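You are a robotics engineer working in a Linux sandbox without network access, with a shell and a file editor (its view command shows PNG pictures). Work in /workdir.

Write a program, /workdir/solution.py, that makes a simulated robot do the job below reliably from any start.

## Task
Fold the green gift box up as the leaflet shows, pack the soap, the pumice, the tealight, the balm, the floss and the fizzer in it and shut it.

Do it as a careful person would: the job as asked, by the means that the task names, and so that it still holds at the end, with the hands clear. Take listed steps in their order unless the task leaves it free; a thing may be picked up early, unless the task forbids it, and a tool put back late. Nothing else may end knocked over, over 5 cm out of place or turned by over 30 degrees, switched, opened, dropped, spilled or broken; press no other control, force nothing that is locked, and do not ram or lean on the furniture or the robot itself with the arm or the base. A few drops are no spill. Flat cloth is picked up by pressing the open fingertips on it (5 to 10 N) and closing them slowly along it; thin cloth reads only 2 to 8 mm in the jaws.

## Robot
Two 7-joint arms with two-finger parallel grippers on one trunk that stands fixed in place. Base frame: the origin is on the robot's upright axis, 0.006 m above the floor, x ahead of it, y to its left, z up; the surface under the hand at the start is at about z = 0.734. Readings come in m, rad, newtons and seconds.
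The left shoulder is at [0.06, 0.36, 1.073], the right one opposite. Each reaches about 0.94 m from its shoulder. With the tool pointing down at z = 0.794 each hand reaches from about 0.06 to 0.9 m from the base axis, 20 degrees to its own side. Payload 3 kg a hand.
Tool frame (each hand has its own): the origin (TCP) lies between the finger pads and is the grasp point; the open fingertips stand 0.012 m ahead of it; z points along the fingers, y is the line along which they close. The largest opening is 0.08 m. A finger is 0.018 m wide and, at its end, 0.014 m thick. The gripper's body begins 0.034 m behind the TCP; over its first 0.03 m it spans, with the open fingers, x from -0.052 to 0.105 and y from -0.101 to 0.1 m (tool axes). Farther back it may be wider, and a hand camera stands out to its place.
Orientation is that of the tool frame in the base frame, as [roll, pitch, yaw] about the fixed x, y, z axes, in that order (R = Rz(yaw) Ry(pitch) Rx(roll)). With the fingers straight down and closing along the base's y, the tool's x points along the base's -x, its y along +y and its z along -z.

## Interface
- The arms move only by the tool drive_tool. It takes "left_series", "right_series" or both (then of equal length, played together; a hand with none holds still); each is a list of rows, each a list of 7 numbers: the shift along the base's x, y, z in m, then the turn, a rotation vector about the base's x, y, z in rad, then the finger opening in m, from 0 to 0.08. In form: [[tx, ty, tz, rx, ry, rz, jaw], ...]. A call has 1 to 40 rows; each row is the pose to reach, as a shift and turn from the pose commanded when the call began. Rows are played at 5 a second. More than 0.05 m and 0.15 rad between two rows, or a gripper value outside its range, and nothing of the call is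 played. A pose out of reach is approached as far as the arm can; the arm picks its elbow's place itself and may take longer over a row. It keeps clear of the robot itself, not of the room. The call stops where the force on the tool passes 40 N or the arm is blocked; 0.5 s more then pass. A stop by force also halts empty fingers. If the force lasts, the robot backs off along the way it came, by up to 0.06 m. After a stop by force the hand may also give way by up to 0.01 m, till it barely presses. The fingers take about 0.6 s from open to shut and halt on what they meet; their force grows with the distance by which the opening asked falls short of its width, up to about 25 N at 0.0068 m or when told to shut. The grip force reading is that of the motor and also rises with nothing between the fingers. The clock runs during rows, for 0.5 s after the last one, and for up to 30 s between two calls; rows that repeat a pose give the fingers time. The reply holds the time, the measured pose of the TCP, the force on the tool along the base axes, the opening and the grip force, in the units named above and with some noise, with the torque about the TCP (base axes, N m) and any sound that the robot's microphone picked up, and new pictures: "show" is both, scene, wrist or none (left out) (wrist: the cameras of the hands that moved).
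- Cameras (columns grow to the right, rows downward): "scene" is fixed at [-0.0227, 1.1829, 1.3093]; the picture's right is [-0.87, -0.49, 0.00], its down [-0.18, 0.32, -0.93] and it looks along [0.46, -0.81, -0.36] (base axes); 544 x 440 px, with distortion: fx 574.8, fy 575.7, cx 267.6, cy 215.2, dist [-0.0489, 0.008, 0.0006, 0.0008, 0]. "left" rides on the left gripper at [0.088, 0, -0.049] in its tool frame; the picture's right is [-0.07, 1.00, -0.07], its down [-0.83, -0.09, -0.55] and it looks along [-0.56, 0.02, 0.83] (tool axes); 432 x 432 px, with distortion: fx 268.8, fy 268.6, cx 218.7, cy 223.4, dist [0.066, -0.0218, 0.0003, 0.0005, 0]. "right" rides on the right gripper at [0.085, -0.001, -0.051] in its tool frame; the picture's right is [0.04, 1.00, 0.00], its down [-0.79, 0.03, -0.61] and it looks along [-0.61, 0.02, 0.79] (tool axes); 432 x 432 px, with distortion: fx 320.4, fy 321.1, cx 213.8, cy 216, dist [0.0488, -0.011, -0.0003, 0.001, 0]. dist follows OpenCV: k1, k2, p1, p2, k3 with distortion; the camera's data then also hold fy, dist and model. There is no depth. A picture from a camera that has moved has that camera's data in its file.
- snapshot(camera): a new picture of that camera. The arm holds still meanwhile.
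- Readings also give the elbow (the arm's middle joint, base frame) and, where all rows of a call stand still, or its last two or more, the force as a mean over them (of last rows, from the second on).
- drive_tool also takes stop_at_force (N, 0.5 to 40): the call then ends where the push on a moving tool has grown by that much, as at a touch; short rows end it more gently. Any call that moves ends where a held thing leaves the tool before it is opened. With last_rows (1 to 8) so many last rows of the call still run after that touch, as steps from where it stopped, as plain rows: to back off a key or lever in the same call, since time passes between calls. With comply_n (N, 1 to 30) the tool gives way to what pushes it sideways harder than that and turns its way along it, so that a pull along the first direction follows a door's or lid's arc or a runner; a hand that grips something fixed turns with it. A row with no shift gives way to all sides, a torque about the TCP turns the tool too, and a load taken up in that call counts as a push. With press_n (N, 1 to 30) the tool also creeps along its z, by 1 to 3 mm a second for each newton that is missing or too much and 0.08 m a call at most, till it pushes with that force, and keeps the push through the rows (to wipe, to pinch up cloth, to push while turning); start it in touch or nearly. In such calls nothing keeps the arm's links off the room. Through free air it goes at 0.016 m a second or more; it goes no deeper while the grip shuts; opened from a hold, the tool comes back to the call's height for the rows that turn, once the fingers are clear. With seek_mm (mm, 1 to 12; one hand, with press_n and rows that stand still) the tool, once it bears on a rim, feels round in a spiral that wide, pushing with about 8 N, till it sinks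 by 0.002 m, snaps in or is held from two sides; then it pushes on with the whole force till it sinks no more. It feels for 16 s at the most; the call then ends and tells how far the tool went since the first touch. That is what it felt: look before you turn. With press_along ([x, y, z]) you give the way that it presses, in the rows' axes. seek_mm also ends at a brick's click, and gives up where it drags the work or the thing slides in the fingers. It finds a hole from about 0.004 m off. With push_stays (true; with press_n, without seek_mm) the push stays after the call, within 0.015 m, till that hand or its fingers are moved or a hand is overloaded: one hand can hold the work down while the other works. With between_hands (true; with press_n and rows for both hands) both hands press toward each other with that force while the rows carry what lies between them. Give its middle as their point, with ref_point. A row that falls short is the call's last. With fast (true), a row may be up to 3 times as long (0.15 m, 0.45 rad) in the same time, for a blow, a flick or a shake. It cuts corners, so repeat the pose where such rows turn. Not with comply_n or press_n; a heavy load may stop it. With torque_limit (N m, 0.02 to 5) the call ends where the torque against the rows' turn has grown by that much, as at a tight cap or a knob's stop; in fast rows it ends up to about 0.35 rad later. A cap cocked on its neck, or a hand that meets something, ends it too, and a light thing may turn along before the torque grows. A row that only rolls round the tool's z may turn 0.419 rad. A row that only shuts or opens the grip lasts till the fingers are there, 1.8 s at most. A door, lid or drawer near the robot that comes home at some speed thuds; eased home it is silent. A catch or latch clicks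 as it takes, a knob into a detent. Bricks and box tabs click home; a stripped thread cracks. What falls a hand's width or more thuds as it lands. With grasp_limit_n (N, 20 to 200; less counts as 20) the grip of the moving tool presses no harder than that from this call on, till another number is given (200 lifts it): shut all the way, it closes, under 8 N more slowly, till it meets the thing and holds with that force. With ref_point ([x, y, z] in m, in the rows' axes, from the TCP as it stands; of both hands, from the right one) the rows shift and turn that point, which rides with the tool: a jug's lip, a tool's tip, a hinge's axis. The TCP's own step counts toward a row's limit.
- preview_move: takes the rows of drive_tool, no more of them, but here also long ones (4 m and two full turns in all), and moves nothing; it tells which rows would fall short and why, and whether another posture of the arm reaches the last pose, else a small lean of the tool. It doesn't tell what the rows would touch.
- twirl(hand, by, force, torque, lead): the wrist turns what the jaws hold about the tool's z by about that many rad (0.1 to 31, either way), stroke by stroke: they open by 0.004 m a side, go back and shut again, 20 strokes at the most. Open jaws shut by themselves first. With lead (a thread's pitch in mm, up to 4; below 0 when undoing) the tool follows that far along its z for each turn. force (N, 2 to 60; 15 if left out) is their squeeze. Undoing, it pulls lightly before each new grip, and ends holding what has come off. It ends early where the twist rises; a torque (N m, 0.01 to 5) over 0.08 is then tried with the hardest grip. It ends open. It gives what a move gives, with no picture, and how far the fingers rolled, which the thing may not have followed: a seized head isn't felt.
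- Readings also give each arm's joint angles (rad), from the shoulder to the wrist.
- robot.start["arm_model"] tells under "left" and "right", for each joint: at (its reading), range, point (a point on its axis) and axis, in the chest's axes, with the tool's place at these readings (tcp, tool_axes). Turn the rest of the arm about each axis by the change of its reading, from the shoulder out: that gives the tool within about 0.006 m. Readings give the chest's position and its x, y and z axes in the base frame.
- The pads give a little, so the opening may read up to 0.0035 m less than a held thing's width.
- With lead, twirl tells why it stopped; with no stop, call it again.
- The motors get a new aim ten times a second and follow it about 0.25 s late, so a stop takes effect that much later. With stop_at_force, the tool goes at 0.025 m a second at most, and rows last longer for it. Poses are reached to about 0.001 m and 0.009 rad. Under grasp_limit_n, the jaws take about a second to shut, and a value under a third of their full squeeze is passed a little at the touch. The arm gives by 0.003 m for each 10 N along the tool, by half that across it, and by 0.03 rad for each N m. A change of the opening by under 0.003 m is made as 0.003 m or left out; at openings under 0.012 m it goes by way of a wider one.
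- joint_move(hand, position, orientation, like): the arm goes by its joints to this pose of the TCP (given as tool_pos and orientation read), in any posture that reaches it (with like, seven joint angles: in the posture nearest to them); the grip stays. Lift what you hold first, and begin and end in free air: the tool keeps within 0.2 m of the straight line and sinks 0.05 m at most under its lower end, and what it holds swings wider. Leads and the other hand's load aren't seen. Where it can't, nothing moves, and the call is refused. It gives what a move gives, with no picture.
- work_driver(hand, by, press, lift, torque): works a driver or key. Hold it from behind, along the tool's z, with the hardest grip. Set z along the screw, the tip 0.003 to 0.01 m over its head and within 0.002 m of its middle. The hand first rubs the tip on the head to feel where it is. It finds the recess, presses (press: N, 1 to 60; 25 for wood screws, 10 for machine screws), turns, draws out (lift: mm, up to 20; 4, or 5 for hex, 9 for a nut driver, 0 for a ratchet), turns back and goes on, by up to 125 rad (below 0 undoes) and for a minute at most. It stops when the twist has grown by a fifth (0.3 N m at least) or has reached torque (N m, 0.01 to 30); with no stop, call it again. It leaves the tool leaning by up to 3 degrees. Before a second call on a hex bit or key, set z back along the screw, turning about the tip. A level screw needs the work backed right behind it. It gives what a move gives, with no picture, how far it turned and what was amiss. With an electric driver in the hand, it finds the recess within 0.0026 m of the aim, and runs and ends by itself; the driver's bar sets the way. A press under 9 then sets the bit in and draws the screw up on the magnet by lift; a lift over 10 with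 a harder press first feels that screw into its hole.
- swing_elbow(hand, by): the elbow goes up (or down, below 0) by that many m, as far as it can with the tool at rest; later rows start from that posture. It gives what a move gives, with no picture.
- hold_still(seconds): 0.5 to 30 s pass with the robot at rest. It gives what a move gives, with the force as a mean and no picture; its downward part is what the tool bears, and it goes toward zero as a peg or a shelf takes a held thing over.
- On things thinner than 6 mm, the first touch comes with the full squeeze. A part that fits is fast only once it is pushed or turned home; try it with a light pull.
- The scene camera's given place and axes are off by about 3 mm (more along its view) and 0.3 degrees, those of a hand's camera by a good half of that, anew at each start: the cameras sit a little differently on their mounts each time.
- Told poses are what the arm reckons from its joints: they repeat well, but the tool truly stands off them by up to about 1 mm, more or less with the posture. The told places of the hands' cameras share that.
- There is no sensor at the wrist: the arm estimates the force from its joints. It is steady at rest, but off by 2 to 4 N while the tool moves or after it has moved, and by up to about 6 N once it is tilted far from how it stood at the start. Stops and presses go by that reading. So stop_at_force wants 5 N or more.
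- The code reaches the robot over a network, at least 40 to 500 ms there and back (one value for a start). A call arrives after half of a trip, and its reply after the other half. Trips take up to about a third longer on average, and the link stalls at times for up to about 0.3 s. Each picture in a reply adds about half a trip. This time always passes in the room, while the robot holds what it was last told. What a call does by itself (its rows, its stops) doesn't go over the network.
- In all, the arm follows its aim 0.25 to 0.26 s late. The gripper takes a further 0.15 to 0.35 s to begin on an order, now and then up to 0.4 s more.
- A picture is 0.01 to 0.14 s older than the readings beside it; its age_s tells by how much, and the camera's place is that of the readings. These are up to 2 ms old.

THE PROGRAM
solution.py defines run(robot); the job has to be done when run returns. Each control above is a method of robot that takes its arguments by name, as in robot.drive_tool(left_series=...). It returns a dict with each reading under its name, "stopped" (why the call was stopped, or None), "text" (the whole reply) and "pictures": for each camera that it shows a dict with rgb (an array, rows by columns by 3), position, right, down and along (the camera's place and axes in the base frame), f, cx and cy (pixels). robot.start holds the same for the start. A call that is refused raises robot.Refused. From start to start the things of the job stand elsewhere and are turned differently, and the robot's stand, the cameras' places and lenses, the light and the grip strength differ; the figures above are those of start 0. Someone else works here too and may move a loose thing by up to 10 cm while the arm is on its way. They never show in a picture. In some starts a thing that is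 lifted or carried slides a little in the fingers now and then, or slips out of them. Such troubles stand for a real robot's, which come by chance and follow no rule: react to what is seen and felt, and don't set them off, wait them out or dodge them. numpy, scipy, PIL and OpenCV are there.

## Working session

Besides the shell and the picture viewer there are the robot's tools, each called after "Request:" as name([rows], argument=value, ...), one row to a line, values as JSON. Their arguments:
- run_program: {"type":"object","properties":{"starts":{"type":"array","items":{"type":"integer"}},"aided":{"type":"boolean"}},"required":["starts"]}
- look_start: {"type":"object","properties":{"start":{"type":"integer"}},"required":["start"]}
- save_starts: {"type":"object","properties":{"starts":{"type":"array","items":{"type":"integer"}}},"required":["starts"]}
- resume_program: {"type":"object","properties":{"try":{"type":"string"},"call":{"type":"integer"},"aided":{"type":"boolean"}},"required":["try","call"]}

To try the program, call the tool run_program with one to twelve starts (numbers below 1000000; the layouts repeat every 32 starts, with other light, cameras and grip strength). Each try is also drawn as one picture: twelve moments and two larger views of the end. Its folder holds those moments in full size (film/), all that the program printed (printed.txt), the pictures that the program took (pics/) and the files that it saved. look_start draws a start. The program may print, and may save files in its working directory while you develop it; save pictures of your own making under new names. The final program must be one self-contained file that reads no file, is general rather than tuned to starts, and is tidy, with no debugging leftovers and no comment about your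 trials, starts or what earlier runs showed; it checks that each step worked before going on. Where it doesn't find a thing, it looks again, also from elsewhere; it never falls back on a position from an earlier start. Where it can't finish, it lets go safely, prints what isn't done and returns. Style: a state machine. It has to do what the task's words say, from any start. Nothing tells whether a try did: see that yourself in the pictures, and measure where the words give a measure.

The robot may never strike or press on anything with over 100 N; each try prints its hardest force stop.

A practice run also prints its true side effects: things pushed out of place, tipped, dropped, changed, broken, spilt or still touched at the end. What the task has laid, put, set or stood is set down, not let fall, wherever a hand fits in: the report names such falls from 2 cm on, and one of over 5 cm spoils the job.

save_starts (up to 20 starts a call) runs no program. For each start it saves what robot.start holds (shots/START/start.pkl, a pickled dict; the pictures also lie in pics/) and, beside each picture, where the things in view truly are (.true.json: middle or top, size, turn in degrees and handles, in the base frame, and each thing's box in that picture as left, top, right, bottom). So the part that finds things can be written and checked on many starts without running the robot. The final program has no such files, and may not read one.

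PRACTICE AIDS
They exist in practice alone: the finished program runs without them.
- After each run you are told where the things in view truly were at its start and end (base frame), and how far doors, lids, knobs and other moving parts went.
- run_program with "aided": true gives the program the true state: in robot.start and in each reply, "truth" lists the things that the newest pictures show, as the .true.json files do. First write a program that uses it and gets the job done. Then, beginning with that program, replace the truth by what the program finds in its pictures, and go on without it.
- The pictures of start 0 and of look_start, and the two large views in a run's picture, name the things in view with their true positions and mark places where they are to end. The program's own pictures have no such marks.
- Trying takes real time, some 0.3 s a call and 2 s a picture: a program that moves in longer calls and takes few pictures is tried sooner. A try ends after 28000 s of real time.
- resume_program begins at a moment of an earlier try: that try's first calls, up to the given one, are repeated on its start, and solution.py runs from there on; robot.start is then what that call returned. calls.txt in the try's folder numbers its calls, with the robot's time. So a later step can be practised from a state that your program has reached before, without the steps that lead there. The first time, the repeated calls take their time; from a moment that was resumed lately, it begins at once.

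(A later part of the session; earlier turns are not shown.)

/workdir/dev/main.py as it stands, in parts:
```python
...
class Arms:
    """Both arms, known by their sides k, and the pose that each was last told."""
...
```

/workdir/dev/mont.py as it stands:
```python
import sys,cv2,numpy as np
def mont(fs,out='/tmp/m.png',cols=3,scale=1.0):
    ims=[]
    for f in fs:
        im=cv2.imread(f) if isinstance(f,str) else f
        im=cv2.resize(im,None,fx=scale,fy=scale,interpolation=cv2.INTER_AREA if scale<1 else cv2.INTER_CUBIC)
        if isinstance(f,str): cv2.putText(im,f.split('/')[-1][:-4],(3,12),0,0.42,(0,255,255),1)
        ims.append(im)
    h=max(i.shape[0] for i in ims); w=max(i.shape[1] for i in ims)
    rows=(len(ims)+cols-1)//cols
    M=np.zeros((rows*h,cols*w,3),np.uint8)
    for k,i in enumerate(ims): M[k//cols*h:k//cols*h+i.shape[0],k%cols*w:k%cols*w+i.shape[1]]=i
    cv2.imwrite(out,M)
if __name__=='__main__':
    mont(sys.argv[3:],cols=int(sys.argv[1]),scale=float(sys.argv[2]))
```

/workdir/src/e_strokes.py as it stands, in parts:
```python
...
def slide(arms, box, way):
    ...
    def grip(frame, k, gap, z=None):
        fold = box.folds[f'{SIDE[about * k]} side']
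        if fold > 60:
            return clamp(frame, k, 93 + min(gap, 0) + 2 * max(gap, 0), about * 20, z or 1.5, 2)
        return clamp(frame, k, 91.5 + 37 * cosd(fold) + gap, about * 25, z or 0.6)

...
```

Request:
run_program(starts=[6,9,11,14], aided=true)

```text
start 6: the program ran to its end; ended at 770 s after 384 calls; force stops 1, the hardest at 40 N; side effects: none; picture: runs/060_start6/film.png
truly, at the start (base frame, m): green gift box middle [0.556, -0.05, 0.75], turned 69.0 degrees; soap middle [0.508, 0.332, 0.758], turned 56.0 degrees; green gift box inside top [0.554, -0.05, 0.751], turned 69.0 degrees; pumice middle [0.685, 0.22, 0.759], turned 95.0 degrees; tealight middle [0.501, 0.243, 0.756], turned 118.0 degrees; balm middle [0.604, -0.329, 0.758], turned 93.0 degrees; floss middle [0.742, -0.22, 0.757], turned -47.0 degrees; fizzer middle [0.432, -0.297, 0.758], turned -59.0 degrees; green gift box left front ear middle [0.595, -0.183, 0.75], turned to 0.0 degrees (shut 90.0, open 0.0); green gift box left side middle [0.517, -0.154, 0.75], turned to 0.0 degrees (shut 90.0, open 0.0); green gift box left back ear middle [0.44, -0.124, 0.75], turned to 0.0 degrees (shut 90.0, open 0.0); green gift box right back ear middle [0.518, 0.082, 0.75], turned to 0.0 degrees (shut 90.0, open 0.0); green gift box right side middle [0.595, 0.053, 0.75], turned to 0.0 degrees (shut 90.0, open 0.0); green gift box front wall middle [0.634, -0.08, 0.75], turned to -0.0 degrees (shut 90.0, open 0.0); green gift box right lid wing middle [0.439, 0.102, 0.75], turned to 0.0 degrees (shut 90.0, open 0.0); green gift box wall top middle [0.655, -0.088, 0.75], turned to -0.0 degrees (shut 90.0, open 0.0)
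truly, at the end (base frame, m): green gift box inside top [0.485, 0.008, 0.751], turned -89.0 degrees; green gift box left lid wing middle [0.486, 0.095, 0.775], turned to 87.3 degrees (shut 90.0, open 0.0); green gift box right lid wing middle [0.489, -0.08, 0.775], turned to 86.7 degrees (shut 90.0, open 0.0); green gift box right side middle [0.484, -0.084, 0.769], turned to 88.9 degrees (shut 90.0, open 0.0); green gift box left side middle [0.482, 0.099, 0.769], turned to 90.7 degrees (shut 90.0, open 0.0); green gift box lid middle [0.49, 0.008, 0.789], turned to 92.5 degrees (shut 90.0, open 0.0); green gift box back wall middle [0.548, 0.008, 0.769], turned to 86.5 degrees (shut 90.0, open 0.0); green gift box wall top middle [0.422, 0.007, 0.788], turned to 90.3 degrees (shut 90.0, open 0.0); green gift box lid flap middle [0.43, 0.007, 0.775], turned to 86.2 degrees (shut 90.0, open 0.0); green gift box inner wall middle [0.426, 0.007, 0.769], turned to 88.7 degrees (shut 90.0, open 0.0); green gift box front wall middle [0.419, 0.007, 0.769], turned to 89.2 degrees (shut 90.0, open 0.0); leaflet middle [0.938, 0.072, 0.881], turned -70.0 degrees
truly, parts that move: green gift box left front ear turns from 90 (shut) to 0 (open) degrees: 0 at the start, -61.7 to 164.2 on the way, 89.5 at the end; green gift box left side turns from 90 (shut) to 0 (open) degrees: 0 at the start, -0.1 to 155.1 on the way, 90.7 at the end; green gift box left back ear turns from 90 (shut) to 0 (open) degrees: 0 at the start, -61.7 to 162.1 on the way, 89.3 at the end; green gift box right back ear turns from 90 (shut) to 0 (open) degrees: 0 at the start, -62.8 to 154.1 on the way, 89.2 at the end; green gift box right side turns from 90 (shut) to 0 (open) degrees: 0 at the start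, -0.1 to 155.5 on the way, 88.9 at the end; green gift box front wall turns from 90 (shut) to 0 (open) degrees: -0 at the start, -0 to 91.7 on the way, 89.2 at the end; green gift box right lid wing turns from 90 (shut) to 0 (open) degrees: 0 at the start, -0.5 to 103 on the way, 86.7 at the end; green gift box wall top turns from 90 (shut) to 0 (open) degrees: -0 at the start, -0 to 98.2 on the way, 90.3 at the end

start 9: the program ran to its end; ended at 892 s after 423 calls; force stops 0; side effects: none; picture: runs/060_start9/film.png
truly, at the start (base frame, m): green gift box middle [0.47, 0.117, 0.742], turned -108.0 degrees; soap middle [0.462, -0.1, 0.749], turned 174.0 degrees; green gift box inside top [0.471, 0.117, 0.743], turned -108.0 degrees; pumice middle [0.601, -0.198, 0.749], turned 30.0 degrees; tealight middle [0.518, 0.338, 0.748], turned 2.0 degrees; balm middle [0.369, 0.404, 0.749], turned 98.0 degrees; floss middle [0.595, 0.321, 0.748], turned 88.0 degrees; fizzer middle [0.614, -0.107, 0.75], turned -132.0 degrees; green gift box left side middle [0.504, 0.223, 0.742], turned to 0.0 degrees (shut 90.0, open 0.0); green gift box left front ear middle [0.424, 0.248, 0.742], turned to 0.0 degrees (shut 90.0, open 0.0); green gift box left back ear middle [0.582, 0.197, 0.742], turned to 0.0 degrees (shut 90.0, open 0.0); green gift box right lid wing middle [0.595, -0.029, 0.742], turned to 0.0 degrees (shut 90.0, open 0.0); green gift box right back ear middle [0.514, -0.013, 0.742], turned to 0.0 degrees (shut 90.0, open 0.0); green gift box lid flap middle [0.693, 0.045, 0.742], turned to 0.0 degrees (shut 90.0, open 0.0); green gift box left lid wing middle [0.657, 0.163, 0.742], turned to 0.0 degrees (shut 90.0, open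 0.0); green gift box lid middle [0.623, 0.068, 0.742], turned to -0.0 degrees (shut 90.0, open 0.0)
truly, at the end (base frame, m): green gift box middle [0.44, 0.004, 0.742], turned -86.0 degrees; green gift box inside top [0.442, 0.004, 0.743], turned -86.0 degrees; green gift box right lid wing middle [0.451, -0.083, 0.767], turned to 86.8 degrees (shut 90.0, open 0.0); green gift box left lid wing middle [0.438, 0.092, 0.767], turned to 87.5 degrees (shut 90.0, open 0.0); green gift box right side middle [0.447, -0.088, 0.761], turned to 89.1 degrees (shut 90.0, open 0.0); green gift box left side middle [0.434, 0.095, 0.761], turned to 91.5 degrees (shut 90.0, open 0.0); green gift box lid middle [0.447, 0.004, 0.78], turned to 92.6 degrees (shut 90.0, open 0.0); green gift box back wall middle [0.505, 0.009, 0.761], turned to 86.5 degrees (shut 90.0, open 0.0); green gift box wall top middle [0.379, -0.001, 0.78], turned to 91.8 degrees (shut 90.0, open 0.0); green gift box lid flap middle [0.388, 0.0, 0.767], turned to 86.3 degrees (shut 90.0, open 0.0); green gift box inner wall middle [0.383, 0.0, 0.761], turned to 87.2 degrees (shut 90.0, open 0.0); green gift box front wall middle [0.376, -0.001, 0.761], turned to 89.2 degrees (shut 90.0, open 0.0); leaflet middle [0.901, 0.145, 0.873], turned -80.0 degrees
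truly, parts that move: green gift box left side turns from 90 (shut) to 0 (open) degrees: 0 at the start, 0 to 157 on the way, 91.5 at the end; green gift box left front ear turns from 90 (shut) to 0 (open) degrees: 0 at the start, -67.7 to 161.2 on the way, 89.5 at the end; green gift box left back ear turns from 90 (shut) to 0 (open) degrees: 0 at the start, -67.6 to 156.3 on the way, 89.3 at the end; green gift box right lid wing turns from 90 (shut) to 0 (open) degrees: 0 at the start, -0.5 to 103.8 on the way, 86.8 at the end; green gift box right back ear turns from 90 (shut) to 0 (open) degrees: 0 at the start, -64.6 to 155.5 on the way, 89.2 at the end; green gift box lid flap turns from 90 (shut) to 0 (open) degrees: 0 at the start, -9.4 to 106.4 on the way, 86.3 at the end; green gift box left lid wing turns from 90 (shut) to 0 (open) degrees: 0 at the start, -0.2 to 102.9 on the way, 87.5 at the end; green gift box lid turns from 90 (shut) to 0 (open) degrees: -0 at the start, -1.2 to 92.6 on the way, 92.6 at the end

start 11: the program ran to its end; ended at 712 s after 346 calls; force stops 0; side effects: none; picture: runs/060_start11/film.png
truly, at the start (base frame, m): green gift box middle [0.627, 0.002, 0.748], turned -174.0 degrees; soap middle [0.673, 0.228, 0.756], turned 77.0 degrees; green gift box inside top [0.627, 0.0, 0.75], turned -174.0 degrees; pumice middle [0.608, -0.335, 0.756], turned -113.0 degrees; tealight middle [0.509, 0.273, 0.756], turned 127.0 degrees; balm middle [0.458, 0.15, 0.755], turned 116.0 degrees; floss middle [0.497, -0.197, 0.756], turned -106.0 degrees; fizzer middle [0.807, -0.287, 0.756], turned 113.0 degrees; green gift box right lid wing middle [0.545, -0.172, 0.748], turned to 0.0 degrees (shut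 90.0, open 0.0); green gift box inner wall middle [0.613, 0.129, 0.748], turned to 0.0 degrees (shut 90.0, open 0.0); green gift box lid flap middle [0.653, -0.231, 0.748], turned to 0.0 degrees (shut 90.0, open 0.0); green gift box wall top middle [0.615, 0.107, 0.748], turned to -0.0 degrees (shut 90.0, open 0.0); green gift box front wall middle [0.618, 0.085, 0.748], turned to -0.0 degrees (shut 90.0, open 0.0); green gift box right front ear middle [0.508, 0.073, 0.748], turned to 0.0 degrees (shut 90.0, open 0.0); green gift box lid middle [0.645, -0.158, 0.748], turned to -0.0 degrees (shut 90.0, open 0.0); green gift box right back ear middle [0.527, -0.092, 0.748], turned to 0.0 degrees (shut 90.0, open 0.0)
truly, at the end (base frame, m): green gift box middle [0.546, 0.007, 0.748], turned -85.0 degrees; green gift box inside top [0.547, 0.007, 0.75], turned -85.0 degrees; green gift box right lid wing middle [0.557, -0.08, 0.774], turned to 86.9 degrees (shut 90.0, open 0.0); green gift box left lid wing middle [0.543, 0.095, 0.774], turned to 87.4 degrees (shut 90.0, open 0.0); green gift box right side middle [0.553, -0.084, 0.768], turned to 89.3 degrees (shut 90.0, open 0.0); green gift box left side middle [0.538, 0.098, 0.768], turned to 91.1 degrees (shut 90.0, open 0.0); green gift box lid middle [0.553, 0.008, 0.787], turned to 92.6 degrees (shut 90.0, open 0.0); green gift box back wall middle [0.611, 0.012, 0.768], turned to 86.5 degrees (shut 90.0, open 0.0); green gift box wall top middle [0.485, 0.002, 0.786], turned to 92.9 degrees (shut 90.0, open 0.0); green gift box lid flap middle [0.493, 0.003, 0.774], turned to 86.3 degrees (shut 90.0, open 0.0); green gift box inner wall middle [0.489, 0.003, 0.768], turned to 86.0 degrees (shut 90.0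, open 0.0); green gift box front wall middle [0.481, 0.002, 0.768], turned to 89.2 degrees (shut 90.0, open 0.0); leaflet middle [1.026, -0.147, 0.88], turned -77.0 degrees
truly, parts that move: green gift box right lid wing turns from 90 (shut) to 0 (open) degrees: 0 at the start, -0.1 to 104 on the way, 86.9 at the end; green gift box inner wall turns from 90 (shut) to 0 (open) degrees: 0 at the start, 0 to 110.2 on the way, 86 at the end; green gift box lid flap turns from 90 (shut) to 0 (open) degrees: 0 at the start, -9.9 to 102.7 on the way, 86.3 at the end; green gift box wall top turns from 90 (shut) to 0 (open) degrees: -0 at the start, -0 to 98.4 on the way, 92.9 at the end; green gift box front wall turns from 90 (shut) to 0 (open) degrees: -0 at the start, -0 to 91.7 on the way, 89.2 at the end; green gift box right front ear turns from 90 (shut) to 0 (open) degrees: 0 at the start, -62.9 to 159.6 on the way, 89.5 at the end; green gift box lid turns from 90 (shut) to 0 (open) degrees: -0 at the start, -0.5 to 92.6 on the way, 92.6 at the end; green gift box right back ear turns from 90 (shut) to 0 (open) degrees: 0 at the start, -62.8 to 154.2 on the way, 89.2 at the end

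start 14: the program ran to its end; ended at 941 s after 388 calls; force stops 1, the hardest at 40 N; side effects: none; picture: runs/060_start14/film.png
truly, at the start (base frame, m): green gift box middle [0.658, 0.029, 0.742], turned 91.0 degrees; soap middle [0.807, -0.185, 0.75], turned -36.0 degrees; green gift box inside top [0.656, 0.029, 0.744], turned 91.0 degrees; pumice middle [0.647, 0.226, 0.75], turned -170.0 degrees; tealight middle [0.692, -0.32, 0.749], turned 51.0 degrees; balm middle [0.565, 0.241, 0.75], turned 11.0 degrees; floss middle [0.776, 0.305, 0.749], turned 130.0 degrees; fizzer middle [0.673, -0.192, 0.75], turned -7.0 degrees; green gift box right lid wing middle [0.493, 0.127, 0.742], turned to 0.0 degrees (shut 90.0, open 0.0); green gift box right back ear middle [0.574, 0.138, 0.742], turned to 0.0 degrees (shut 90.0, open 0.0); green gift box right side middle [0.656, 0.139, 0.742], turned to -0.0 degrees (shut 90.0, open 0.0); green gift box lid middle [0.496, 0.027, 0.742], turned to -0.0 degrees (shut 90.0, open 0.0); green gift box left back ear middle [0.577, -0.083, 0.742], turned to 0.0 degrees (shut 90.0, open 0.0); green gift box left side middle [0.659, -0.082, 0.742], turned to 0.0 degrees (shut 90.0, open 0.0); green gift box back wall middle [0.574, 0.028, 0.742], turned to -0.0 degrees (shut 90.0, open 0.0); green gift box lid flap middle [0.423, 0.026, 0.742], turned to -0.0 degrees (shut 90.0, open 0.0)
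truly, at the end (base frame, m): green gift box middle [0.603, 0.001, 0.742], turned -86.0 degrees; green gift box inside top [0.605, 0.002, 0.744], turned -86.0 degrees; green gift box right lid wing middle [0.613, -0.086, 0.768], turned to 86.9 degrees (shut 90.0, open 0.0); green gift box left lid wing middle [0.602, 0.089, 0.768], turned to 87.4 degrees (shut 90.0, open 0.0); green gift box right side middle [0.609, -0.09, 0.762], turned to 89.4 degrees (shut 90.0, open 0.0); green gift box left side middle [0.597, 0.092, 0.762], turned to 91.2 degrees (shut 90.0, open 0.0); green gift box lid middle [0.61, 0.002, 0.781], turned to 92.4 degrees (shut 90.0, open 0.0); green gift box back wall middle [0.668, 0.005, 0.762], turned to 86.5 degrees (shut 90.0, open 0.0); green gift box wall top middle [0.542, -0.002, 0.78], turned to 93.5 degrees (shut 90.0, open 0.0); green gift box lid flap middle [0.55, -0.002, 0.768], turned to 86.4 degrees (shut 90.0, open 0.0); green gift box inner wall middle [0.546, -0.002, 0.761], turned to 85.4 degrees (shut 90.0, open 0.0); green gift box front wall middle [0.539, -0.003, 0.762], turned to 89.2 degrees (shut 90.0, open 0.0); leaflet middle [1.036, -0.07, 0.874], turned -98.0 degrees
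truly, parts that move: green gift box right lid wing turns from 90 (shut) to 0 (open) degrees: 0 at the start, -0.2 to 104.1 on the way, 86.9 at the end; green gift box right back ear turns from 90 (shut) to 0 (open) degrees: 0 at the start, -60.6 to 155.1 on the way, 89.2 at the end; green gift box right side turns from 90 (shut) to 0 (open) degrees: -0 at the start, -0.1 to 154.8 on the way, 89.4 at the end; green gift box lid turns from 90 (shut) to 0 (open) degrees: -0 at the start, -0.4 to 92.4 on the way, 92.4 at the end; green gift box left back ear turns from 90 (shut) to 0 (open) degrees: 0 at the start, -68.4 to 154.8 on the way, 89.3 at the end; green gift box left side turns from 90 (shut) to 0 (open) degrees: 0 at the start, -0.1 to 157.2 on the way, 91.2 at the end; green gift box back wall turns from 90 (shut) to 0 (open) degrees: -0 at the start, -0.1 to 90.7 on the way, 86.5 at the end; green gift box lid flap turns from 90 (shut) to 0 (open) degrees: -0 at the start, -12.6 to 102.9 on the way, 86.4 at the end
```

```bash
cd /workdir; dev/s 4
```

```text
== 060_start11
> feel_table 13 t10  table 747.2 [0.747, 0.75] 430.5 -86.0 [0.99, 0.98, 0.95, 0.93, 0.88, 0.85]
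 chec22 [-1 err [-0.1 -0.5  0.7]][1 err [0.3 0.5 0.2]]rais31 balm 
  set_down  F 2 2
 flos 
  set_down  F 1 3
 soap 
  set_down  F 4 1
 rais67 
 [-1 err [-0.1 -0.5 -0.2]] [1 err [ 0.3  0.5 -0.2]]  slide  F 9 14
 rais81 
  raise_side -1 F 10 21
 rais93 
  raise_side 1 F 19 10
 rais104 turn107 
 [-1 err [-0.1 -0.5  0. ]] [1 err [ 0.3  0.5 -0.3]]  slide  F 12 12
 turn119 
  fold_ears 1 F 16 5
 turn132 
  fold_ears -1 F 4 16
 turn145 
 [-1 err [-0.1 -0.5 -0.1]] [1 err [ 0.3  0.5 -0.4]]  slide  F 11 11
 fold157 
   LEFT 173 roll_front
  roll_front -1 F 6 17
 click LOCK_F-1(F3,26)=41.1 fold180 crea183 
  crease_wing 1 F 6 4
 crea201 
  crease_wing -1 F 5 11
 crea217 
  crease_flap -1 F 12 9
 crea230 pack233 soap 
  set_down  F 2 2
 pack249 pumi 
  set_down  F 1 2
 pack263 teal 
  set_down  F 1 2
 pack277 balm 
  set_down  F 0 1
 pack292 flos 
  set_down  F 1 2
 pack306 fizz 
  set_down  F 1 2
 pack320 
> shut_lid 323 t650  lower_lid 1 F 29 7
  tuck_flap 1 F 12 6
 PRESS_1=40.4 
> check_lid 342 t707  box sup 0.83 err [0.7 0. ] -0.3 at [  1. 116.] 1 ba 91/86 li 88/93 fl 90 lw 72/87 rw 114/87
The box is folded, packed and shut.
end 346 712 cpu 38
== 060_start14
> feel_table 13 t14  table 740.8 [0.741, 0.744] 511.5 -87.4 [0.93, 0.92, 0.86, 0.86, 0.82, 0.64]
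 chec22 [-1 err [-1.1 -0.3 -1.3]][1 err [-0.3  0.3  0.1]]rais31 balm 
  set_down  F 2 4
 pumi 
  set_down  F 2 2
 fizz 
  set_down  F 1 3
 soap 
  set_down  F 1 2
 rais78 
 [-1 err [-1.1 -0.3 -0.7]] [1 err [-0.3  0.3 -0.5]]raise_sides: stopped in row 24 (left hand): F at 40 N
  at 93  [0.655, 0.013, 0.743] 155.0 0
 rais97 
 [-1 err [-1.1 -0.3 -0.6]] [1 err [-0.3  0.3 -0.4]]  slide  F 12 10
 rais109 
 [-1 err [-1.1 -0.3 -0. ]] [1 err [-0.3  0.3 -0.3]]  slide  F 6 13
 rais121 
  raise_side -1 F 10 20
 rais133 
  raise_side 1 F 20 10
 rais144 turn147 
 [-1 err [-1.1 -0.3 -0.5]] [1 err [-0.3  0.3 -0.3]]  slide  F 15 10
 turn159 
  fold_ears 1 F 16 5
 turn172 
  fold_ears -1 F 5 15
 turn185 
 [-1 err [-1.1 -0.3 -0.5]] [1 err [-0.3  0.3 -0.5]]  slide  F 11 8
 fold197 
   LEFT 213 roll_front
  roll_front -1 F 8 18
 click LOCK_F-1(F2,25)=41.0 fold220 crea223 
  crease_wing 1 F 7 6
 crea241 
  crease_wing -1 F 4 10
 crea257 
  crease_flap -1 F 9 9
 crea270 pack274 soap 
  set_down  F 2 5
 pack290 pumi 
  set_down  F 1 4
 pack304 teal 
  set_down  F 2 4
 pack318 balm 
  set_down  F 2 2
 pack332 flos 
  set_down  F 3 3
 pack347 fizz 
  set_down  F 2 2
 pack361 
> shut_lid 364 t868  lower_lid 1 F 27 6
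  tuck_flap 1 F 13 5
 PRESS_1=40.4 
> check_lid 383 t933  box sup 0.83 err [-0.1 -1.1] -0.3 at [ 4. 91.] 1 ba 86/86 li 93/92 fl 90 lw 115/87 rw 115/87
The box is folded, packed and shut.
end 388 939 cpu 39
== 060_start6
> feel_table 13 t10  table 748.8 [0.748, 0.751] 373.5 -89.4 [0.98, 0.98, 0.97, 0.92, 0.89, 0.79]
 chec22 [-1 err [ 0.  -0.3 -0.3]][1 err [-0.5  0.8 -0.2]]rais31 teal 
  set_down  F 2 2
 pumi 
  set_down  F 2 1
 flos 
  set_down  F 2 3
 rais67 
 [-1 err [ 0.  -0.3  0. ]] [1 err [-0.5  0.8 -0.4]]raise_sides: stopped in row 19 (right hand): F at 40 N
  at 82  [0.533, -0.02, 0.75] 31.0 0
 rais86 
 [-1 err [ 0.  -0.3  0.1]] [1 err [-0.5  0.8 -0.2]]  slide  F 10 12
 rais99 
 [-1 err [ 0.  -0.3 -0. ]] [1 err [-0.5  0.8 -0.1]]  slide  F 14 10
 rais112 
  raise_side -1 F 9 23
 rais124 
  raise_side 1 F 23 9
 rais135 turn138 
 [-1 err [ 0.  -0.3  0.2]] [1 err [-0.5  0.8 -0.1]]  slide  F 14 12
 turn150 
  fold_ears 1 F 16 4
 turn163 
  fold_ears -1 F 5 16
 turn176 
 [-1 err [ 0.  -0.3  0.2]] [1 err [-0.5  0.8 -0.1]]  slide  F 11 11
 fold188 
  roll_front -1 F 7 20
 click LOCK_F-1(F6,31)=42.4 fold210 crea214 
  crease_wing 1 F 9 4
 crea232 
  crease_wing -1 F 8 9
 crea248 
  crease_flap -1 F 10 6
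 crea261 pack264 soap 
  set_down  F 4 2
 pack280 pumi 
  set_down  F 2 2
 pack295 teal 
  set_down  F 2 2
 pack310 balm 
  set_down  F 2 2
 pack324 flos 
  set_down  F 2 3
 pack338 fizz 
  set_down  F 3 2
 pack357 {balm 0.84 -0.8 -4.5  w-2 r9} 
> shut_lid 360 t706  lower_lid -1 F 9 30
  tuck_flap -1 F 6 11
 PRESS_-1=40.9 
> check_lid 379 t764  box sup 0.82 err [-0.5 -1.9] -0.2 at [ -5. 109.] 0 ba 84/86 li 94/92 fl 90 lw 113/87 rw 40/87
The box is folded, packed and shut.
end 384 770 cpu 38
== 060_start9
> feel_table 13 t13  table 740.3 [0.74, 0.743] 331.5 -86.6 [0.96, 0.94, 0.93, 0.86, 0.81, 0.76]
> check_cameras 19 t33   REACH 20 [left hand out of reach, approached as far as the arm can: row 6 (row 6: joint 6, 7 at its end (1 is at the shoulder); short by 0.032 m and 0.017 rad)]
 chec24 [-1 err [ 0.  -0.5 -0.5]][1 err [-0.   0.   0.3]]rais33 soap 
  set_down  F 2 3
 pumi 
  set_down  F 2 2
 fizz 
  set_down  F 1 2
 rais71 
 [-1 err [ 0.  -0.5 -0.3]] [1 err [-0.   0.  -0.3]]  slide  F 11 11
 rais85 
  raise_side -1 F 11 22
 rais98 
 [-1 err [ 0.  -0.5  0. ]] [1 err [-0.   0.  -0.1]]  slide  F 13 15
 rais110 
  raise_side 1 F 24 9
 rais121 turn124 
 [-1 err [ 0.  -0.5  0. ]] [1 err [-0.   0.  -0.1]]  slide  F 14 12
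 turn136 
  fold_ears 1 F 16 3
 turn150 
 [-1 err [ 0.  -0.5 -0.1]] [1 err [-0.   0.  -0.3]]  slide  F 12 12
 turn163 
  fold_ears -1 F 4 17
 turn177 
 [-1 err [ 0.  -0.5 -0.2]] [1 err [-0.   0.  -0.1]]  slide  F 12 13
 fold189 
  roll_front -1 F 7 22
 click LOCK_F-1(F2,32)=42.4 fold211 crea215 
 [-1 err [ 0.  -0.5 -0.2]] [1 err [-0.   0.  -0.3]]  slide  F 12 12
 crea227 
  crease_wing 1 F 9 4
 crea246 
  crease_wing -1 F 11 12
> crease_lid 262 t553  box sup 0.67 err [ 0.3 -2.2] 0.2 at [  2. 108.] 1 ba 43 li 3/0 fl 2/1 lw 48/56 rw 61/57
  crease_flap -1 F 6 7
 crea275 pack278 soap 
pack: the soap is no longer under the hand
  at 291 rs89 rw57 rbe87 to83 in96 ba35 fr89 [0.439, 0.007, 0.742] -86.0 0
 pack295 soap 
  set_down  F 1 1
 pack324 pumi 
  set_down  F 4 2
 pack338 teal 
  set_down  F 1 3
 pack352 balm 
  set_down  F 2 1
 pack366 flos 
  set_down  F 3 2
 pack380 fizz 
  set_down  F 3 3
 pack396 
> shut_lid 399 t824  lower_lid -1 F 6 31
  tuck_flap -1 F 3 9
 PRESS_-1=40.6 
> check_lid 418 t885  box sup 0.83 err [ 0.1 -2. ] 0.2 at [  4. 108.] 1 ba 91/86 li 88/93 fl 90 lw 114/88 rw 90/87
The box is folded, packed and shut.
end 423 891 cpu 45
```

```bash
cd /workdir && sed -i 's/F (\\d+) (\\d+) (.\*)\$/F (\\d+) (\\d+) ?(.*)$/' dev/s && sed -i "s/''.join(re.findall(r'\\\\\[-?1 err \[^\]\]\*\\\\\]\\\\\]',l))+f'{m\[1\]\[:4\]}{m\[2\]}'/''.join(re.findall(r'\\\\[-?1 err [^]]*\\\\]\\\\]',l))+m[2]/" dev/s && dev/s 1; awk '$1>=75 && $1<=80' runs/060_start6/detail.txt | cut -c1-200;  awk '$1>=87 && $1<=91' runs/060_start14/detail.txt | cut -c1-200; a=$(ls runs/060_start6/pics/*scene.png | tail -1); b=$(ls runs/060_start14/pics/*scene.png | tail -1); python dev/mont.py 3 0.8 $(ls runs/060_start6/pics/*.png | grep -A2 $a) $(ls runs/060_start14/pics/*.png | grep -A2 $b); grep -h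 "slide" runs/060*/detail.txt | awk '{print $3}' | sort | uniq -c
```

```text
== 060_start9
> feel_table 13 t13  table 740.3 [0.74, 0.743] 331.5 -86.6 [0.96, 0.94, 0.93, 0.86, 0.81, 0.76]
> check_cameras 19 t33   REACH 20 [left hand out of reach, approached as far as the arm can: row 6 (row 6: joint 6, 7 at its end (1 is at the shoulder); short by 0.032 m and 0.017 rad)]
 24 [-1 err [ 0.  -0.5 -0.5]][1 err [-0.   0.   0.3]]33 soap pumi fizz 71 SLIDE 85 RAISE_-1 98 SLIDE 110 RAISE_1 121 124 SLIDE 136 FOLD_E1 150 SLIDE 163 FOLD_E-1 177 SLIDE 189 ROLL_F-1 click LOCK_F-1(F2,32)=42.4 211 215 SLIDE 227 CREASE1 246 CREASE-1 
> crease_lid 262 t553  box sup 0.67 err [ 0.3 -2.2] 0.2 at [  2. 108.] 1 ba 43 li 3/0 fl 2/1 lw 48/56 rw 61/57
 CREASE-1 275 278 soap 
pack: the soap is no longer under the hand
  at 291 rs89 rw57 rbe87 to83 in96 ba35 fr89 [0.439, 0.007, 0.742] -86.0 0
 295 soap 324 pumi 338 teal 352 balm 366 flos 380 fizz 396 399LOWER_-1(F6,31) TUCK_F-1 PRESS_-1=40.6 
> check_lid 418 t885  box sup 0.83 err [ 0.1 -2. ] 0.2 at [  4. 108.] 1 ba 91/86 li 88/93 fl 90 lw 114/88 rw 90/87
The box is folded, packed and shut.
end 423 891 cpu 45
75 slide 730 |[0.3 0.2 0. ] F[ 0 -1  2] w0.0 q[-33, 69, 64, 111, -77, 59, -42] |[-0.3 -0.7 -0.1] F[ 0 -1  0] w0.0 q[-50, 56, 63, 136, -81, 49, 5] 
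76 slide 731 |[0.6 0.8 3.6] F[-1  1  7] w0.0 q[-33, 69, 63, 111, -77, 59, -42] |[ 0.2 -0.2  4.1] F[-1 -3 12] w0.0 q[-49, 58, 63, 135, -82, 49, 6] 
77 slide 734 |[0.4 0.9 0.4] F[ 0 -1  0] w0.0 q[-33, 69, 63, 111, -77, 59, -42] |[ 0.  -0.3  0.2] F[ 0 -1  0] w0.0 q[-49, 57, 63, 135, -82, 49, 6] 
78 slide 735 |[1.  2.5 0.1] F[2 5 2] w0.0 q[-32, 69, 63, 111, -77, 59, -41] |[-0.5 -1.9  0. ] F[-2 -5  0] w0.0 q[-48, 58, 63, 134, -81, 50, 6] 
79 slide 736 |[0. 0. 0.] F[1 1 0] w0.0 q[-26, 74, 64, 98, -76, 63, -85] |[0. 0. 0.] F[ 0 -1  0] w7.5 q[-34, 57, 63, 137, -83, 49, 62] 
87 slide 731 |[-0.1  0.7  3.4] F[-1  3  8] w0.0 q[-37, 66, 59, 108, -73, 55, -31] |[ 0.3 -0.2  4.6] F[-1 -2 11] w0.0 q[-28, 67, 57, 103, -70, 55, -30] 
88 slide 734 |[-0.6 -0.2 -0.5] F[0 1 1] w0.0 q[-37, 66, 59, 108, -73, 55, -31] |[ 0.2 -0.2 -0.5] F[2 1 0] w0.0 q[-28, 67, 57, 103, -70, 55, -30] 
89 slide 735 |[ 0.3  1.6 -0.1] F[0 5 1] w0.0 q[-36, 66, 59, 107, -73, 55, -30] |[ 0.7 -2.7 -0.3] F[ 2 -5 -1] w0.0 q[-27, 67, 57, 102, -70, 56, -29] 
90 slide 736 |[0. 0. 0.] F[-2  1  1] w9.9 q[-23, 60, 56, 117, -72, 50, 53] |[0. 0. 0.] F[3 1 0] w0.0 q[-7, 83, 59, 57, -67, 69, -112] 
     19 729
     19 730
     19 731
     19 734
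     19 735
     19 736
     17 737
     17 738
```

View /tmp/m.png

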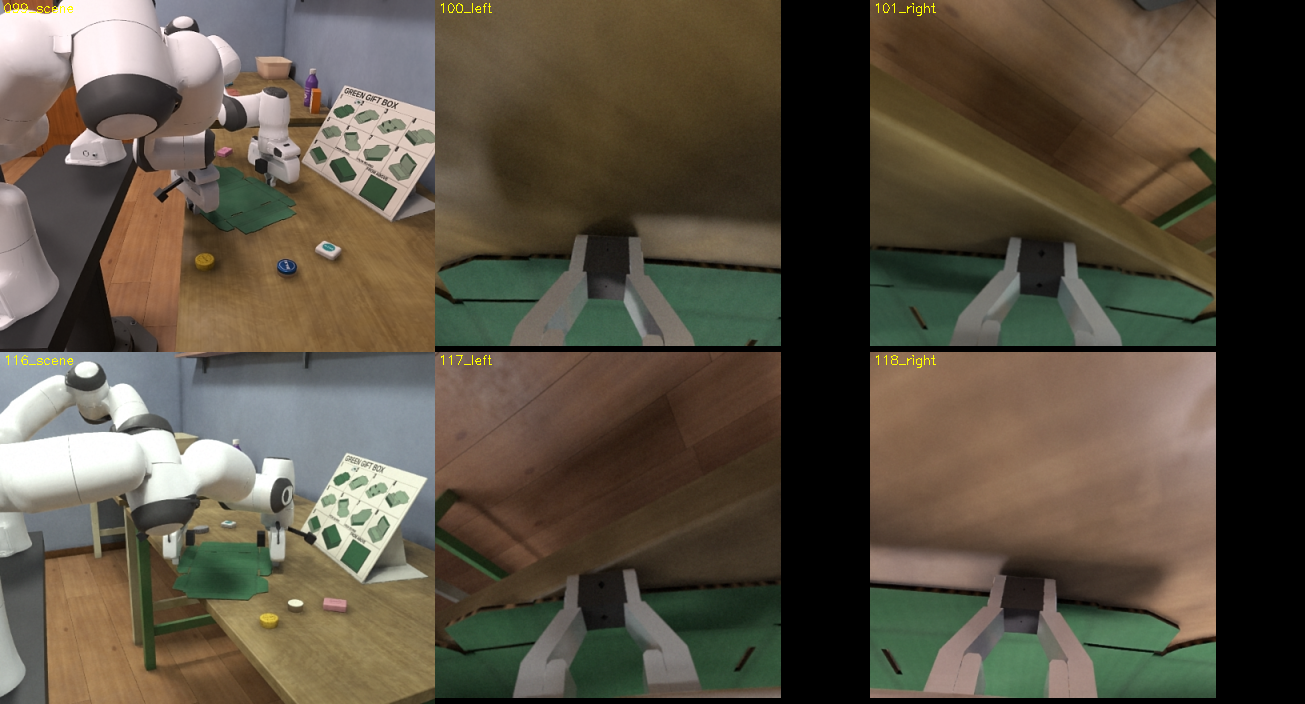

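```bash
cd /workdir && dev/mk && cat > solution.py <<'E'
import sys; sys.path.insert(0,'/workdir/dev')
import shim,main
go=main.Arms.go; n=[0]
def g(self,paths,step=30,turn=8,wait=0,**o):
    if turn==3.5:
        for i in range(10): go(self,{k:p[i] for k,p in paths.items()},step,turn,1)
        n[0]+=1
        if n[0]==2: raise shim.Done
    else: go(self,paths,step,turn,wait,**o)
main.Arms.go=g
def run(robot): shim.run(robot,stop_on_trouble=1,resume=('060_start6',67))
E
```

```text
(no output)
```

Request:
resume_program(try="060_start6", call=67)

```text
start 6: the program ran to its end; ended at 128 s after 20 calls; force stops 1, the hardest at 40 N; side effects: gift right side is still touched; gift left side is still touched; picture: runs/061_start6/film.png
truly, at the start (base frame, m): green gift box middle [0.556, -0.05, 0.75], turned 69.0 degrees; soap middle [0.508, 0.332, 0.758], turned 56.0 degrees; green gift box inside top [0.554, -0.05, 0.751], turned 69.0 degrees; pumice middle [0.685, 0.22, 0.759], turned 95.0 degrees; tealight middle [0.501, 0.243, 0.756], turned 118.0 degrees; balm middle [0.604, -0.329, 0.758], turned 93.0 degrees; floss middle [0.742, -0.22, 0.757], turned -47.0 degrees; fizzer middle [0.432, -0.297, 0.758], turned -59.0 degrees; green gift box left front ear middle [0.595, -0.183, 0.75], turned to 0.0 degrees (shut 90.0, open 0.0); green gift box left side middle [0.517, -0.154, 0.75], turned to 0.0 degrees (shut 90.0, open 0.0); green gift box left back ear middle [0.44, -0.124, 0.75], turned to 0.0 degrees (shut 90.0, open 0.0); green gift box right back ear middle [0.518, 0.082, 0.75], turned to 0.0 degrees (shut 90.0, open 0.0); green gift box right side middle [0.595, 0.053, 0.75], turned to 0.0 degrees (shut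 90.0, open 0.0); green gift box front wall middle [0.634, -0.08, 0.75], turned to -0.0 degrees (shut 90.0, open 0.0); green gift box right lid wing middle [0.439, 0.102, 0.75], turned to 0.0 degrees (shut 90.0, open 0.0); green gift box wall top middle [0.655, -0.088, 0.75], turned to -0.0 degrees (shut 90.0, open 0.0)
truly, at the end (base frame, m): green gift box middle [0.531, -0.018, 0.75], turned 29.0 degrees; soap middle [0.508, 0.332, 0.758], turned 56.0 degrees; green gift box inside top [0.53, -0.016, 0.752], turned 29.0 degrees; balm middle [0.604, -0.329, 0.758], turned 93.0 degrees; floss middle [0.712, -0.272, 0.757], turned -47.0 degrees; fizzer middle [0.432, -0.297, 0.758], turned -59.0 degrees; green gift box left side middle [0.434, -0.071, 0.75], turned to -0.1 degrees (shut 90.0, open 0.0); green gift box right side middle [0.628, 0.036, 0.75], turned to -0.1 degrees (shut 90.0, open 0.0); green gift box right back ear middle [0.588, 0.108, 0.75], turned to 0.0 degrees (shut 90.0, open 0.0); green gift box left back ear middle [0.395, 0.002, 0.75], turned to 0.1 degrees (shut 90.0, open 0.0); green gift box left front ear middle [0.475, -0.145, 0.75], turned to 0.0 degrees (shut 90.0, open 0.0); green gift box right front ear middle [0.668, -0.038, 0.75], turned to 0.1 degrees (shut 90.0, open 0.0); green gift box right lid wing middle [0.541, 0.174, 0.75], turned to 0.0 degrees (shut 90.0, open 0.0); green gift box left lid wing middle [0.364, 0.077, 0.75], turned to 0.0 degrees (shut 90.0, open 0.0); green gift box back wall middle [0.491, 0.055, 0.75], turned to -0.1 degrees (shut 90.0, open 0.0); green gift box front wall middle [0.571, -0.091, 0.75], turned to -0.0 degrees (shut 90.0, open 0.0)
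truly, parts that move: green gift box left front ear turns from 90 (shut) to 0 (open) degrees: 0 at the start, 0 to 0 on the way, 0 at the end; green gift box left side turns from 90 (shut) to 0 (open) degrees: 0 at the start, -0.1 to 0 on the way, -0.1 at the end; green gift box left back ear turns from 90 (shut) to 0 (open) degrees: 0 at the start, 0 to 0.1 on the way, 0.1 at the end; green gift box right back ear turns from 90 (shut) to 0 (open) degrees: 0 at the start, 0 to 0 on the way, 0 at the end; green gift box right side turns from 90 (shut) to 0 (open) degrees: 0 at the start, -0.1 to 0 on the way, -0.1 at the end; green gift box front wall turns from 90 (shut) to 0 (open) degrees: -0 at the start, -0 to -0 on the way, -0 at the end; green gift box right lid wing turns from 90 (shut) to 0 (open) degrees: 0 at the start, 0 to 0 on the way, 0 at the end; green gift box wall top turns from 90 (shut) to 0 (open) degrees: -0 at the start, -0 to -0 on the way, -0 at the end
```

```bash
cd /workdir && dev/s; sed 's/ q\[[^]]*\]//g' runs/061*/detail.txt | cut -c1-120
```

```text
== 061_start6
67 
 [-1 err [ 0.  -0.3  0. ]] [1 err [-0.5  0.8 -0.5]]raise_sides: stopped in row 4 (right hand): F at 40 N
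  at 87
end 87 128 cpu 1
68 g 9 |[-0.2  0.7 -0.2] F[1 0 0] w80.0 |[-0.2 -0.   0.9] F[ 0 -1  0] w80.0 
71 g 9 |[-0.3  0.8 -0.1] F[2 0 0] w80.0 |[-0.   0.1  0.6] F[ 0 -1  0] w80.0 
74 g 9 |[ 0.3  0.3 -0.1] F[ 0  0 -1] w0.0 |[-0.1  0.1  0.4] F[ 0 -1  0] w0.0 
75 g 9 |[ 0.2 -0.1  0. ] F[ 1 -1  1] w0.0 |[-0.1 -0.  -0.6] F[0 0 0] w0.0 
76 g 9 |[0.6 0.6 3.6] F[-1  1  7] w0.0 |[ 0.  -0.   4.2] F[-2 -4 12] w0.0 
77 g 9 |[0.6 0.6 0.3] F[ 1 -1  1] w0.0 |[0.  0.1 0. ] F[0 0 0] w0.0 
78 g 9 |[1.1 2.6 0.6] F[2 5 0] w0.0 |[-0.2 -1.8  0. ] F[-2 -5  1] w0.0 
79 g 6 |[1.7 2.5 0.4] F[3 3 0] w0.0 |[-0.  -2.  -0.2] F[-2 -4 -1] w0.0 
80 g 6 |[ 1.1  2.6 -0. ] F[2 3 2] w0.0 |[-0.6 -1.8 -0.1] F[-5 -6  1] w0.0 
81 g 6 |[ 2.2  2.5 -0.2] F[6 5 1] w0.0 |[-0.6 -1.  -0.4] F[-4 -4  0] w0.0 
82 g 6 |[ 1.7  2.4 -0.3] F[3 3 2] w0.0 |[-1.4 -1.2 -0.6] F[-4 -4  0] w0.0 
83 g 6 |[ 2.2  2.1 -0. ] F[6 2 1] w0.0 |[-1.3 -0.9 -0.6] F[-4 -5 -1] w0.0 
84 g 6 |[0. 0. 0.] F[ 2 -1  1] w0.0 |[0. 0. 0.] F[-2 -3  2] w0.0 
```

```bash
cd /workdir && sed -i 's/z or 0.6)/z or 1.5)/; s/z or 1.5, 2)/z or 2.5, 2)/' src/e_strokes.py && grep -n "z or" src/e_strokes.py && dev/mk
```

```text
23:            return clamp(frame, k, 93 + min(gap, 0) + 2 * max(gap, 0), about * 20, z or 2.5, 2)
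24:        return clamp(frame, k, 91.5 + 37 * cosd(fold) + gap, about * 25, z or 1.5)
```

Request:
resume_program(try="060_start6", call=67)

```text
start 6: the program ran to its end; ended at 164 s after 43 calls; force stops 0; side effects: gift right side is still touched; gift left side is still touched; gift hangs over the edge; picture: runs/062_start6/film.png
truly, at the start (base frame, m): green gift box middle [0.556, -0.05, 0.75], turned 69.0 degrees; soap middle [0.508, 0.332, 0.758], turned 56.0 degrees; green gift box inside top [0.554, -0.05, 0.751], turned 69.0 degrees; pumice middle [0.685, 0.22, 0.759], turned 95.0 degrees; tealight middle [0.501, 0.243, 0.756], turned 118.0 degrees; balm middle [0.604, -0.329, 0.758], turned 93.0 degrees; floss middle [0.742, -0.22, 0.757], turned -47.0 degrees; fizzer middle [0.432, -0.297, 0.758], turned -59.0 degrees; green gift box left front ear middle [0.595, -0.183, 0.75], turned to 0.0 degrees (shut 90.0, open 0.0); green gift box left side middle [0.517, -0.154, 0.75], turned to 0.0 degrees (shut 90.0, open 0.0); green gift box left back ear middle [0.44, -0.124, 0.75], turned to 0.0 degrees (shut 90.0, open 0.0); green gift box right back ear middle [0.518, 0.082, 0.75], turned to 0.0 degrees (shut 90.0, open 0.0); green gift box right side middle [0.595, 0.053, 0.75], turned to 0.0 degrees (shut 90.0, open 0.0); green gift box front wall middle [0.634, -0.08, 0.75], turned to -0.0 degrees (shut 90.0, open 0.0); green gift box right lid wing middle [0.439, 0.102, 0.75], turned to 0.0 degrees (shut 90.0, open 0.0); green gift box wall top middle [0.655, -0.088, 0.75], turned to -0.0 degrees (shut 90.0, open 0.0)
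truly, at the end (base frame, m): green gift box middle [0.399, 0.0, 0.751], turned -89.0 degrees; green gift box inside top [0.401, 0.0, 0.752], turned -89.0 degrees; pumice middle [0.691, 0.279, 0.759], turned 95.0 degrees; tealight middle [0.615, 0.323, 0.756], turned 118.0 degrees; balm middle [0.604, -0.329, 0.758], turned 93.0 degrees; floss middle [0.712, -0.272, 0.757], turned -47.0 degrees; fizzer middle [0.432, -0.297, 0.758], turned -59.0 degrees; green gift box right side middle [0.401, -0.111, 0.75], turned to -0.1 degrees (shut 90.0, open 0.0); green gift box left side middle [0.397, 0.111, 0.751], turned to -0.0 degrees (shut 90.0, open 0.0); green gift box left back ear middle [0.48, 0.112, 0.751], turned to 0.2 degrees (shut 90.0, open 0.0); green gift box right back ear middle [0.483, -0.109, 0.75], turned to 0.2 degrees (shut 90.0, open 0.0); green gift box right front ear middle [0.317, -0.112, 0.751], turned to 0.1 degrees (shut 90.0, open 0.0); green gift box left front ear middle [0.313, 0.109, 0.751], turned to 0.0 degrees (shut 90.0, open 0.0); green gift box left lid wing middle [0.561, 0.104, 0.751], turned to 0.1 degrees (shut 90.0, open 0.0); green gift box right lid wing middle [0.564, -0.098, 0.75], turned to 0.1 degrees (shut 90.0, open 0.0); green gift box back wall middle [0.482, 0.001, 0.75], turned to -0.1 degrees (shut 90.0, open 0.0)
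truly, parts that move: green gift box left front ear turns from 90 (shut) to 0 (open) degrees: 0 at the start, 0 to 0 on the way, 0 at the end; green gift box left side turns from 90 (shut) to 0 (open) degrees: 0 at the start, -0.1 to 0 on the way, -0 at the end; green gift box left back ear turns from 90 (shut) to 0 (open) degrees: 0 at the start, 0 to 0.2 on the way, 0.2 at the end; green gift box right back ear turns from 90 (shut) to 0 (open) degrees: 0 at the start, 0 to 0.2 on the way, 0.2 at the end; green gift box right side turns from 90 (shut) to 0 (open) degrees: 0 at the start, -0.1 to 0 on the way, -0.1 at the end; green gift box front wall turns from 90 (shut) to 0 (open) degrees: -0 at the start, -0 to -0 on the way, 0 at the end; green gift box right lid wing turns from 90 (shut) to 0 (open) degrees: 0 at the start, 0 to 0.1 on the way, 0.1 at the end; green gift box wall top turns from 90 (shut) to 0 (open) degrees: -0 at the start, -0 to -0 on the way, -0 at the end
```

```bash
cd /workdir && dev/l; sed 's/ q\[[^]]*\]//g' runs/062*/detail.txt | grep "g 6" | cut -c1-120
```

```text
== 062_start6/
> raise_sides 67 t102  box sup 0.79 at [ 52. 182.] 159 
 [-1 err [ 0.  -0.3  0. ]] [1 err [-0.5  0.8 -0.1]]  slide  F 10 12 
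> raise_sides 90 t135  box sup 0.85 at [  1. 140.] 89 
 [-1 err [ 0.  -0.3 -0. ]] [1 err [-0.5  0.8 -0.4]]end 110 164 cpu 1
79 g 6 |[ 1.6  2.4 -0.2] F[3 3 2] w0.0 |[-0.9 -1.7 -0.5] F[-2 -6 -1] w0.0 
80 g 6 |[ 1.4  2.  -0.3] F[4 3 2] w0.0 |[-0.6 -2.3 -0.6] F[-4 -5  1] w0.0 
81 g 6 |[ 2.3  2.2 -0.5] F[5 3 0] w0.0 |[-1.  -1.3 -0.1] F[-4 -4 -1] w0.0 
82 g 6 |[ 1.9  1.9 -0.2] F[4 3 0] w0.0 |[-1.  -1.5 -0.3] F[-4 -4  0] w0.0 
83 g 6 |[2.  1.9 0.5] F[5 3 1] w0.0 |[-1.6 -1.1 -0.2] F[-4 -5 -1] w0.0 
84 g 6 |[2.4 2.  0.1] F[7 2 0] w0.0 |[-1.7 -0.6 -0.6] F[-5 -4 -1] w0.0 
85 g 6 |[2.6 1.5 0.7] F[5 1 0] w0.0 |[-1.7 -0.4 -0.1] F[-6 -2 -1] w0.0 
86 g 6 |[2.5 1.2 0.5] F[6 1 1] w0.0 |[-2.4 -0.1 -0.2] F[-7 -2  0] w0.0 
87 g 6 |[2.6 1.  0.5] F[7 0 0] w0.0 |[-2.3  0.3 -0. ] F[-7 -3  0] w0.0 
88 g 6 |[2.3 0.2 0.7] F[ 8 -1  0] w0.0 |[-2.9  0.7  0.4] F[-7 -1  0] w0.0 
101 g 6 |[-2.6 -0.7 -0.1] F[-5  0  0] w0.0 |[ 3.  -1.8  0.9] F[ 6 -1  0] w0.0 
102 g 6 |[-2.6 -0.1 -0.6] F[-6  1  2] w0.0 |[ 2.5 -1.6  0.7] F[ 7 -2  0] w0.0 
103 g 6 |[-2.1  0.5 -0.6] F[-5  3  0] w0.0 |[ 2.3 -2.5  0.4] F[ 5 -4  0] w0.0 
104 g 6 |[-1.8  0.9 -0.6] F[-4  4  1] w0.0 |[ 2.2 -2.4  0.7] F[ 5 -4 -1] w0.0 
105 g 6 |[-1.6  0.6 -0.8] F[-5  5  0] w0.0 |[ 2.3 -2.5  0.3] F[ 4 -5  0] w0.0 
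106 g 6 |[-1.4  1.3 -0.7] F[-5  6  0] w0.0 |[ 1.6 -2.5 -0.3] F[ 4 -6  0] w0.0 
107 g 6 |[-0.9  1.7 -1. ] F[-2  4  0] w0.0 |[ 1.6 -2.4 -0.1] F[ 2 -6  0] w0.0 
108 g 6 |[-0.6  1.5 -1. ] F[0 4 1] w0.0 |[ 1.1 -2.9 -0.2] F[ 1 -6  0] w0.0 
109 g 6 |[-0.2  2.4 -0.5] F[-1  5  0] w0.0 |[ 0.5 -2.2 -0.2] F[ 0 -6  0] w0.0 
110 g 6 |[ 0.4  2.5 -0.4] F[ 1  4 -1] w0.0 |[ 0.1 -2.2 -0.3] F[ 0 -6  0] w0.0 
```

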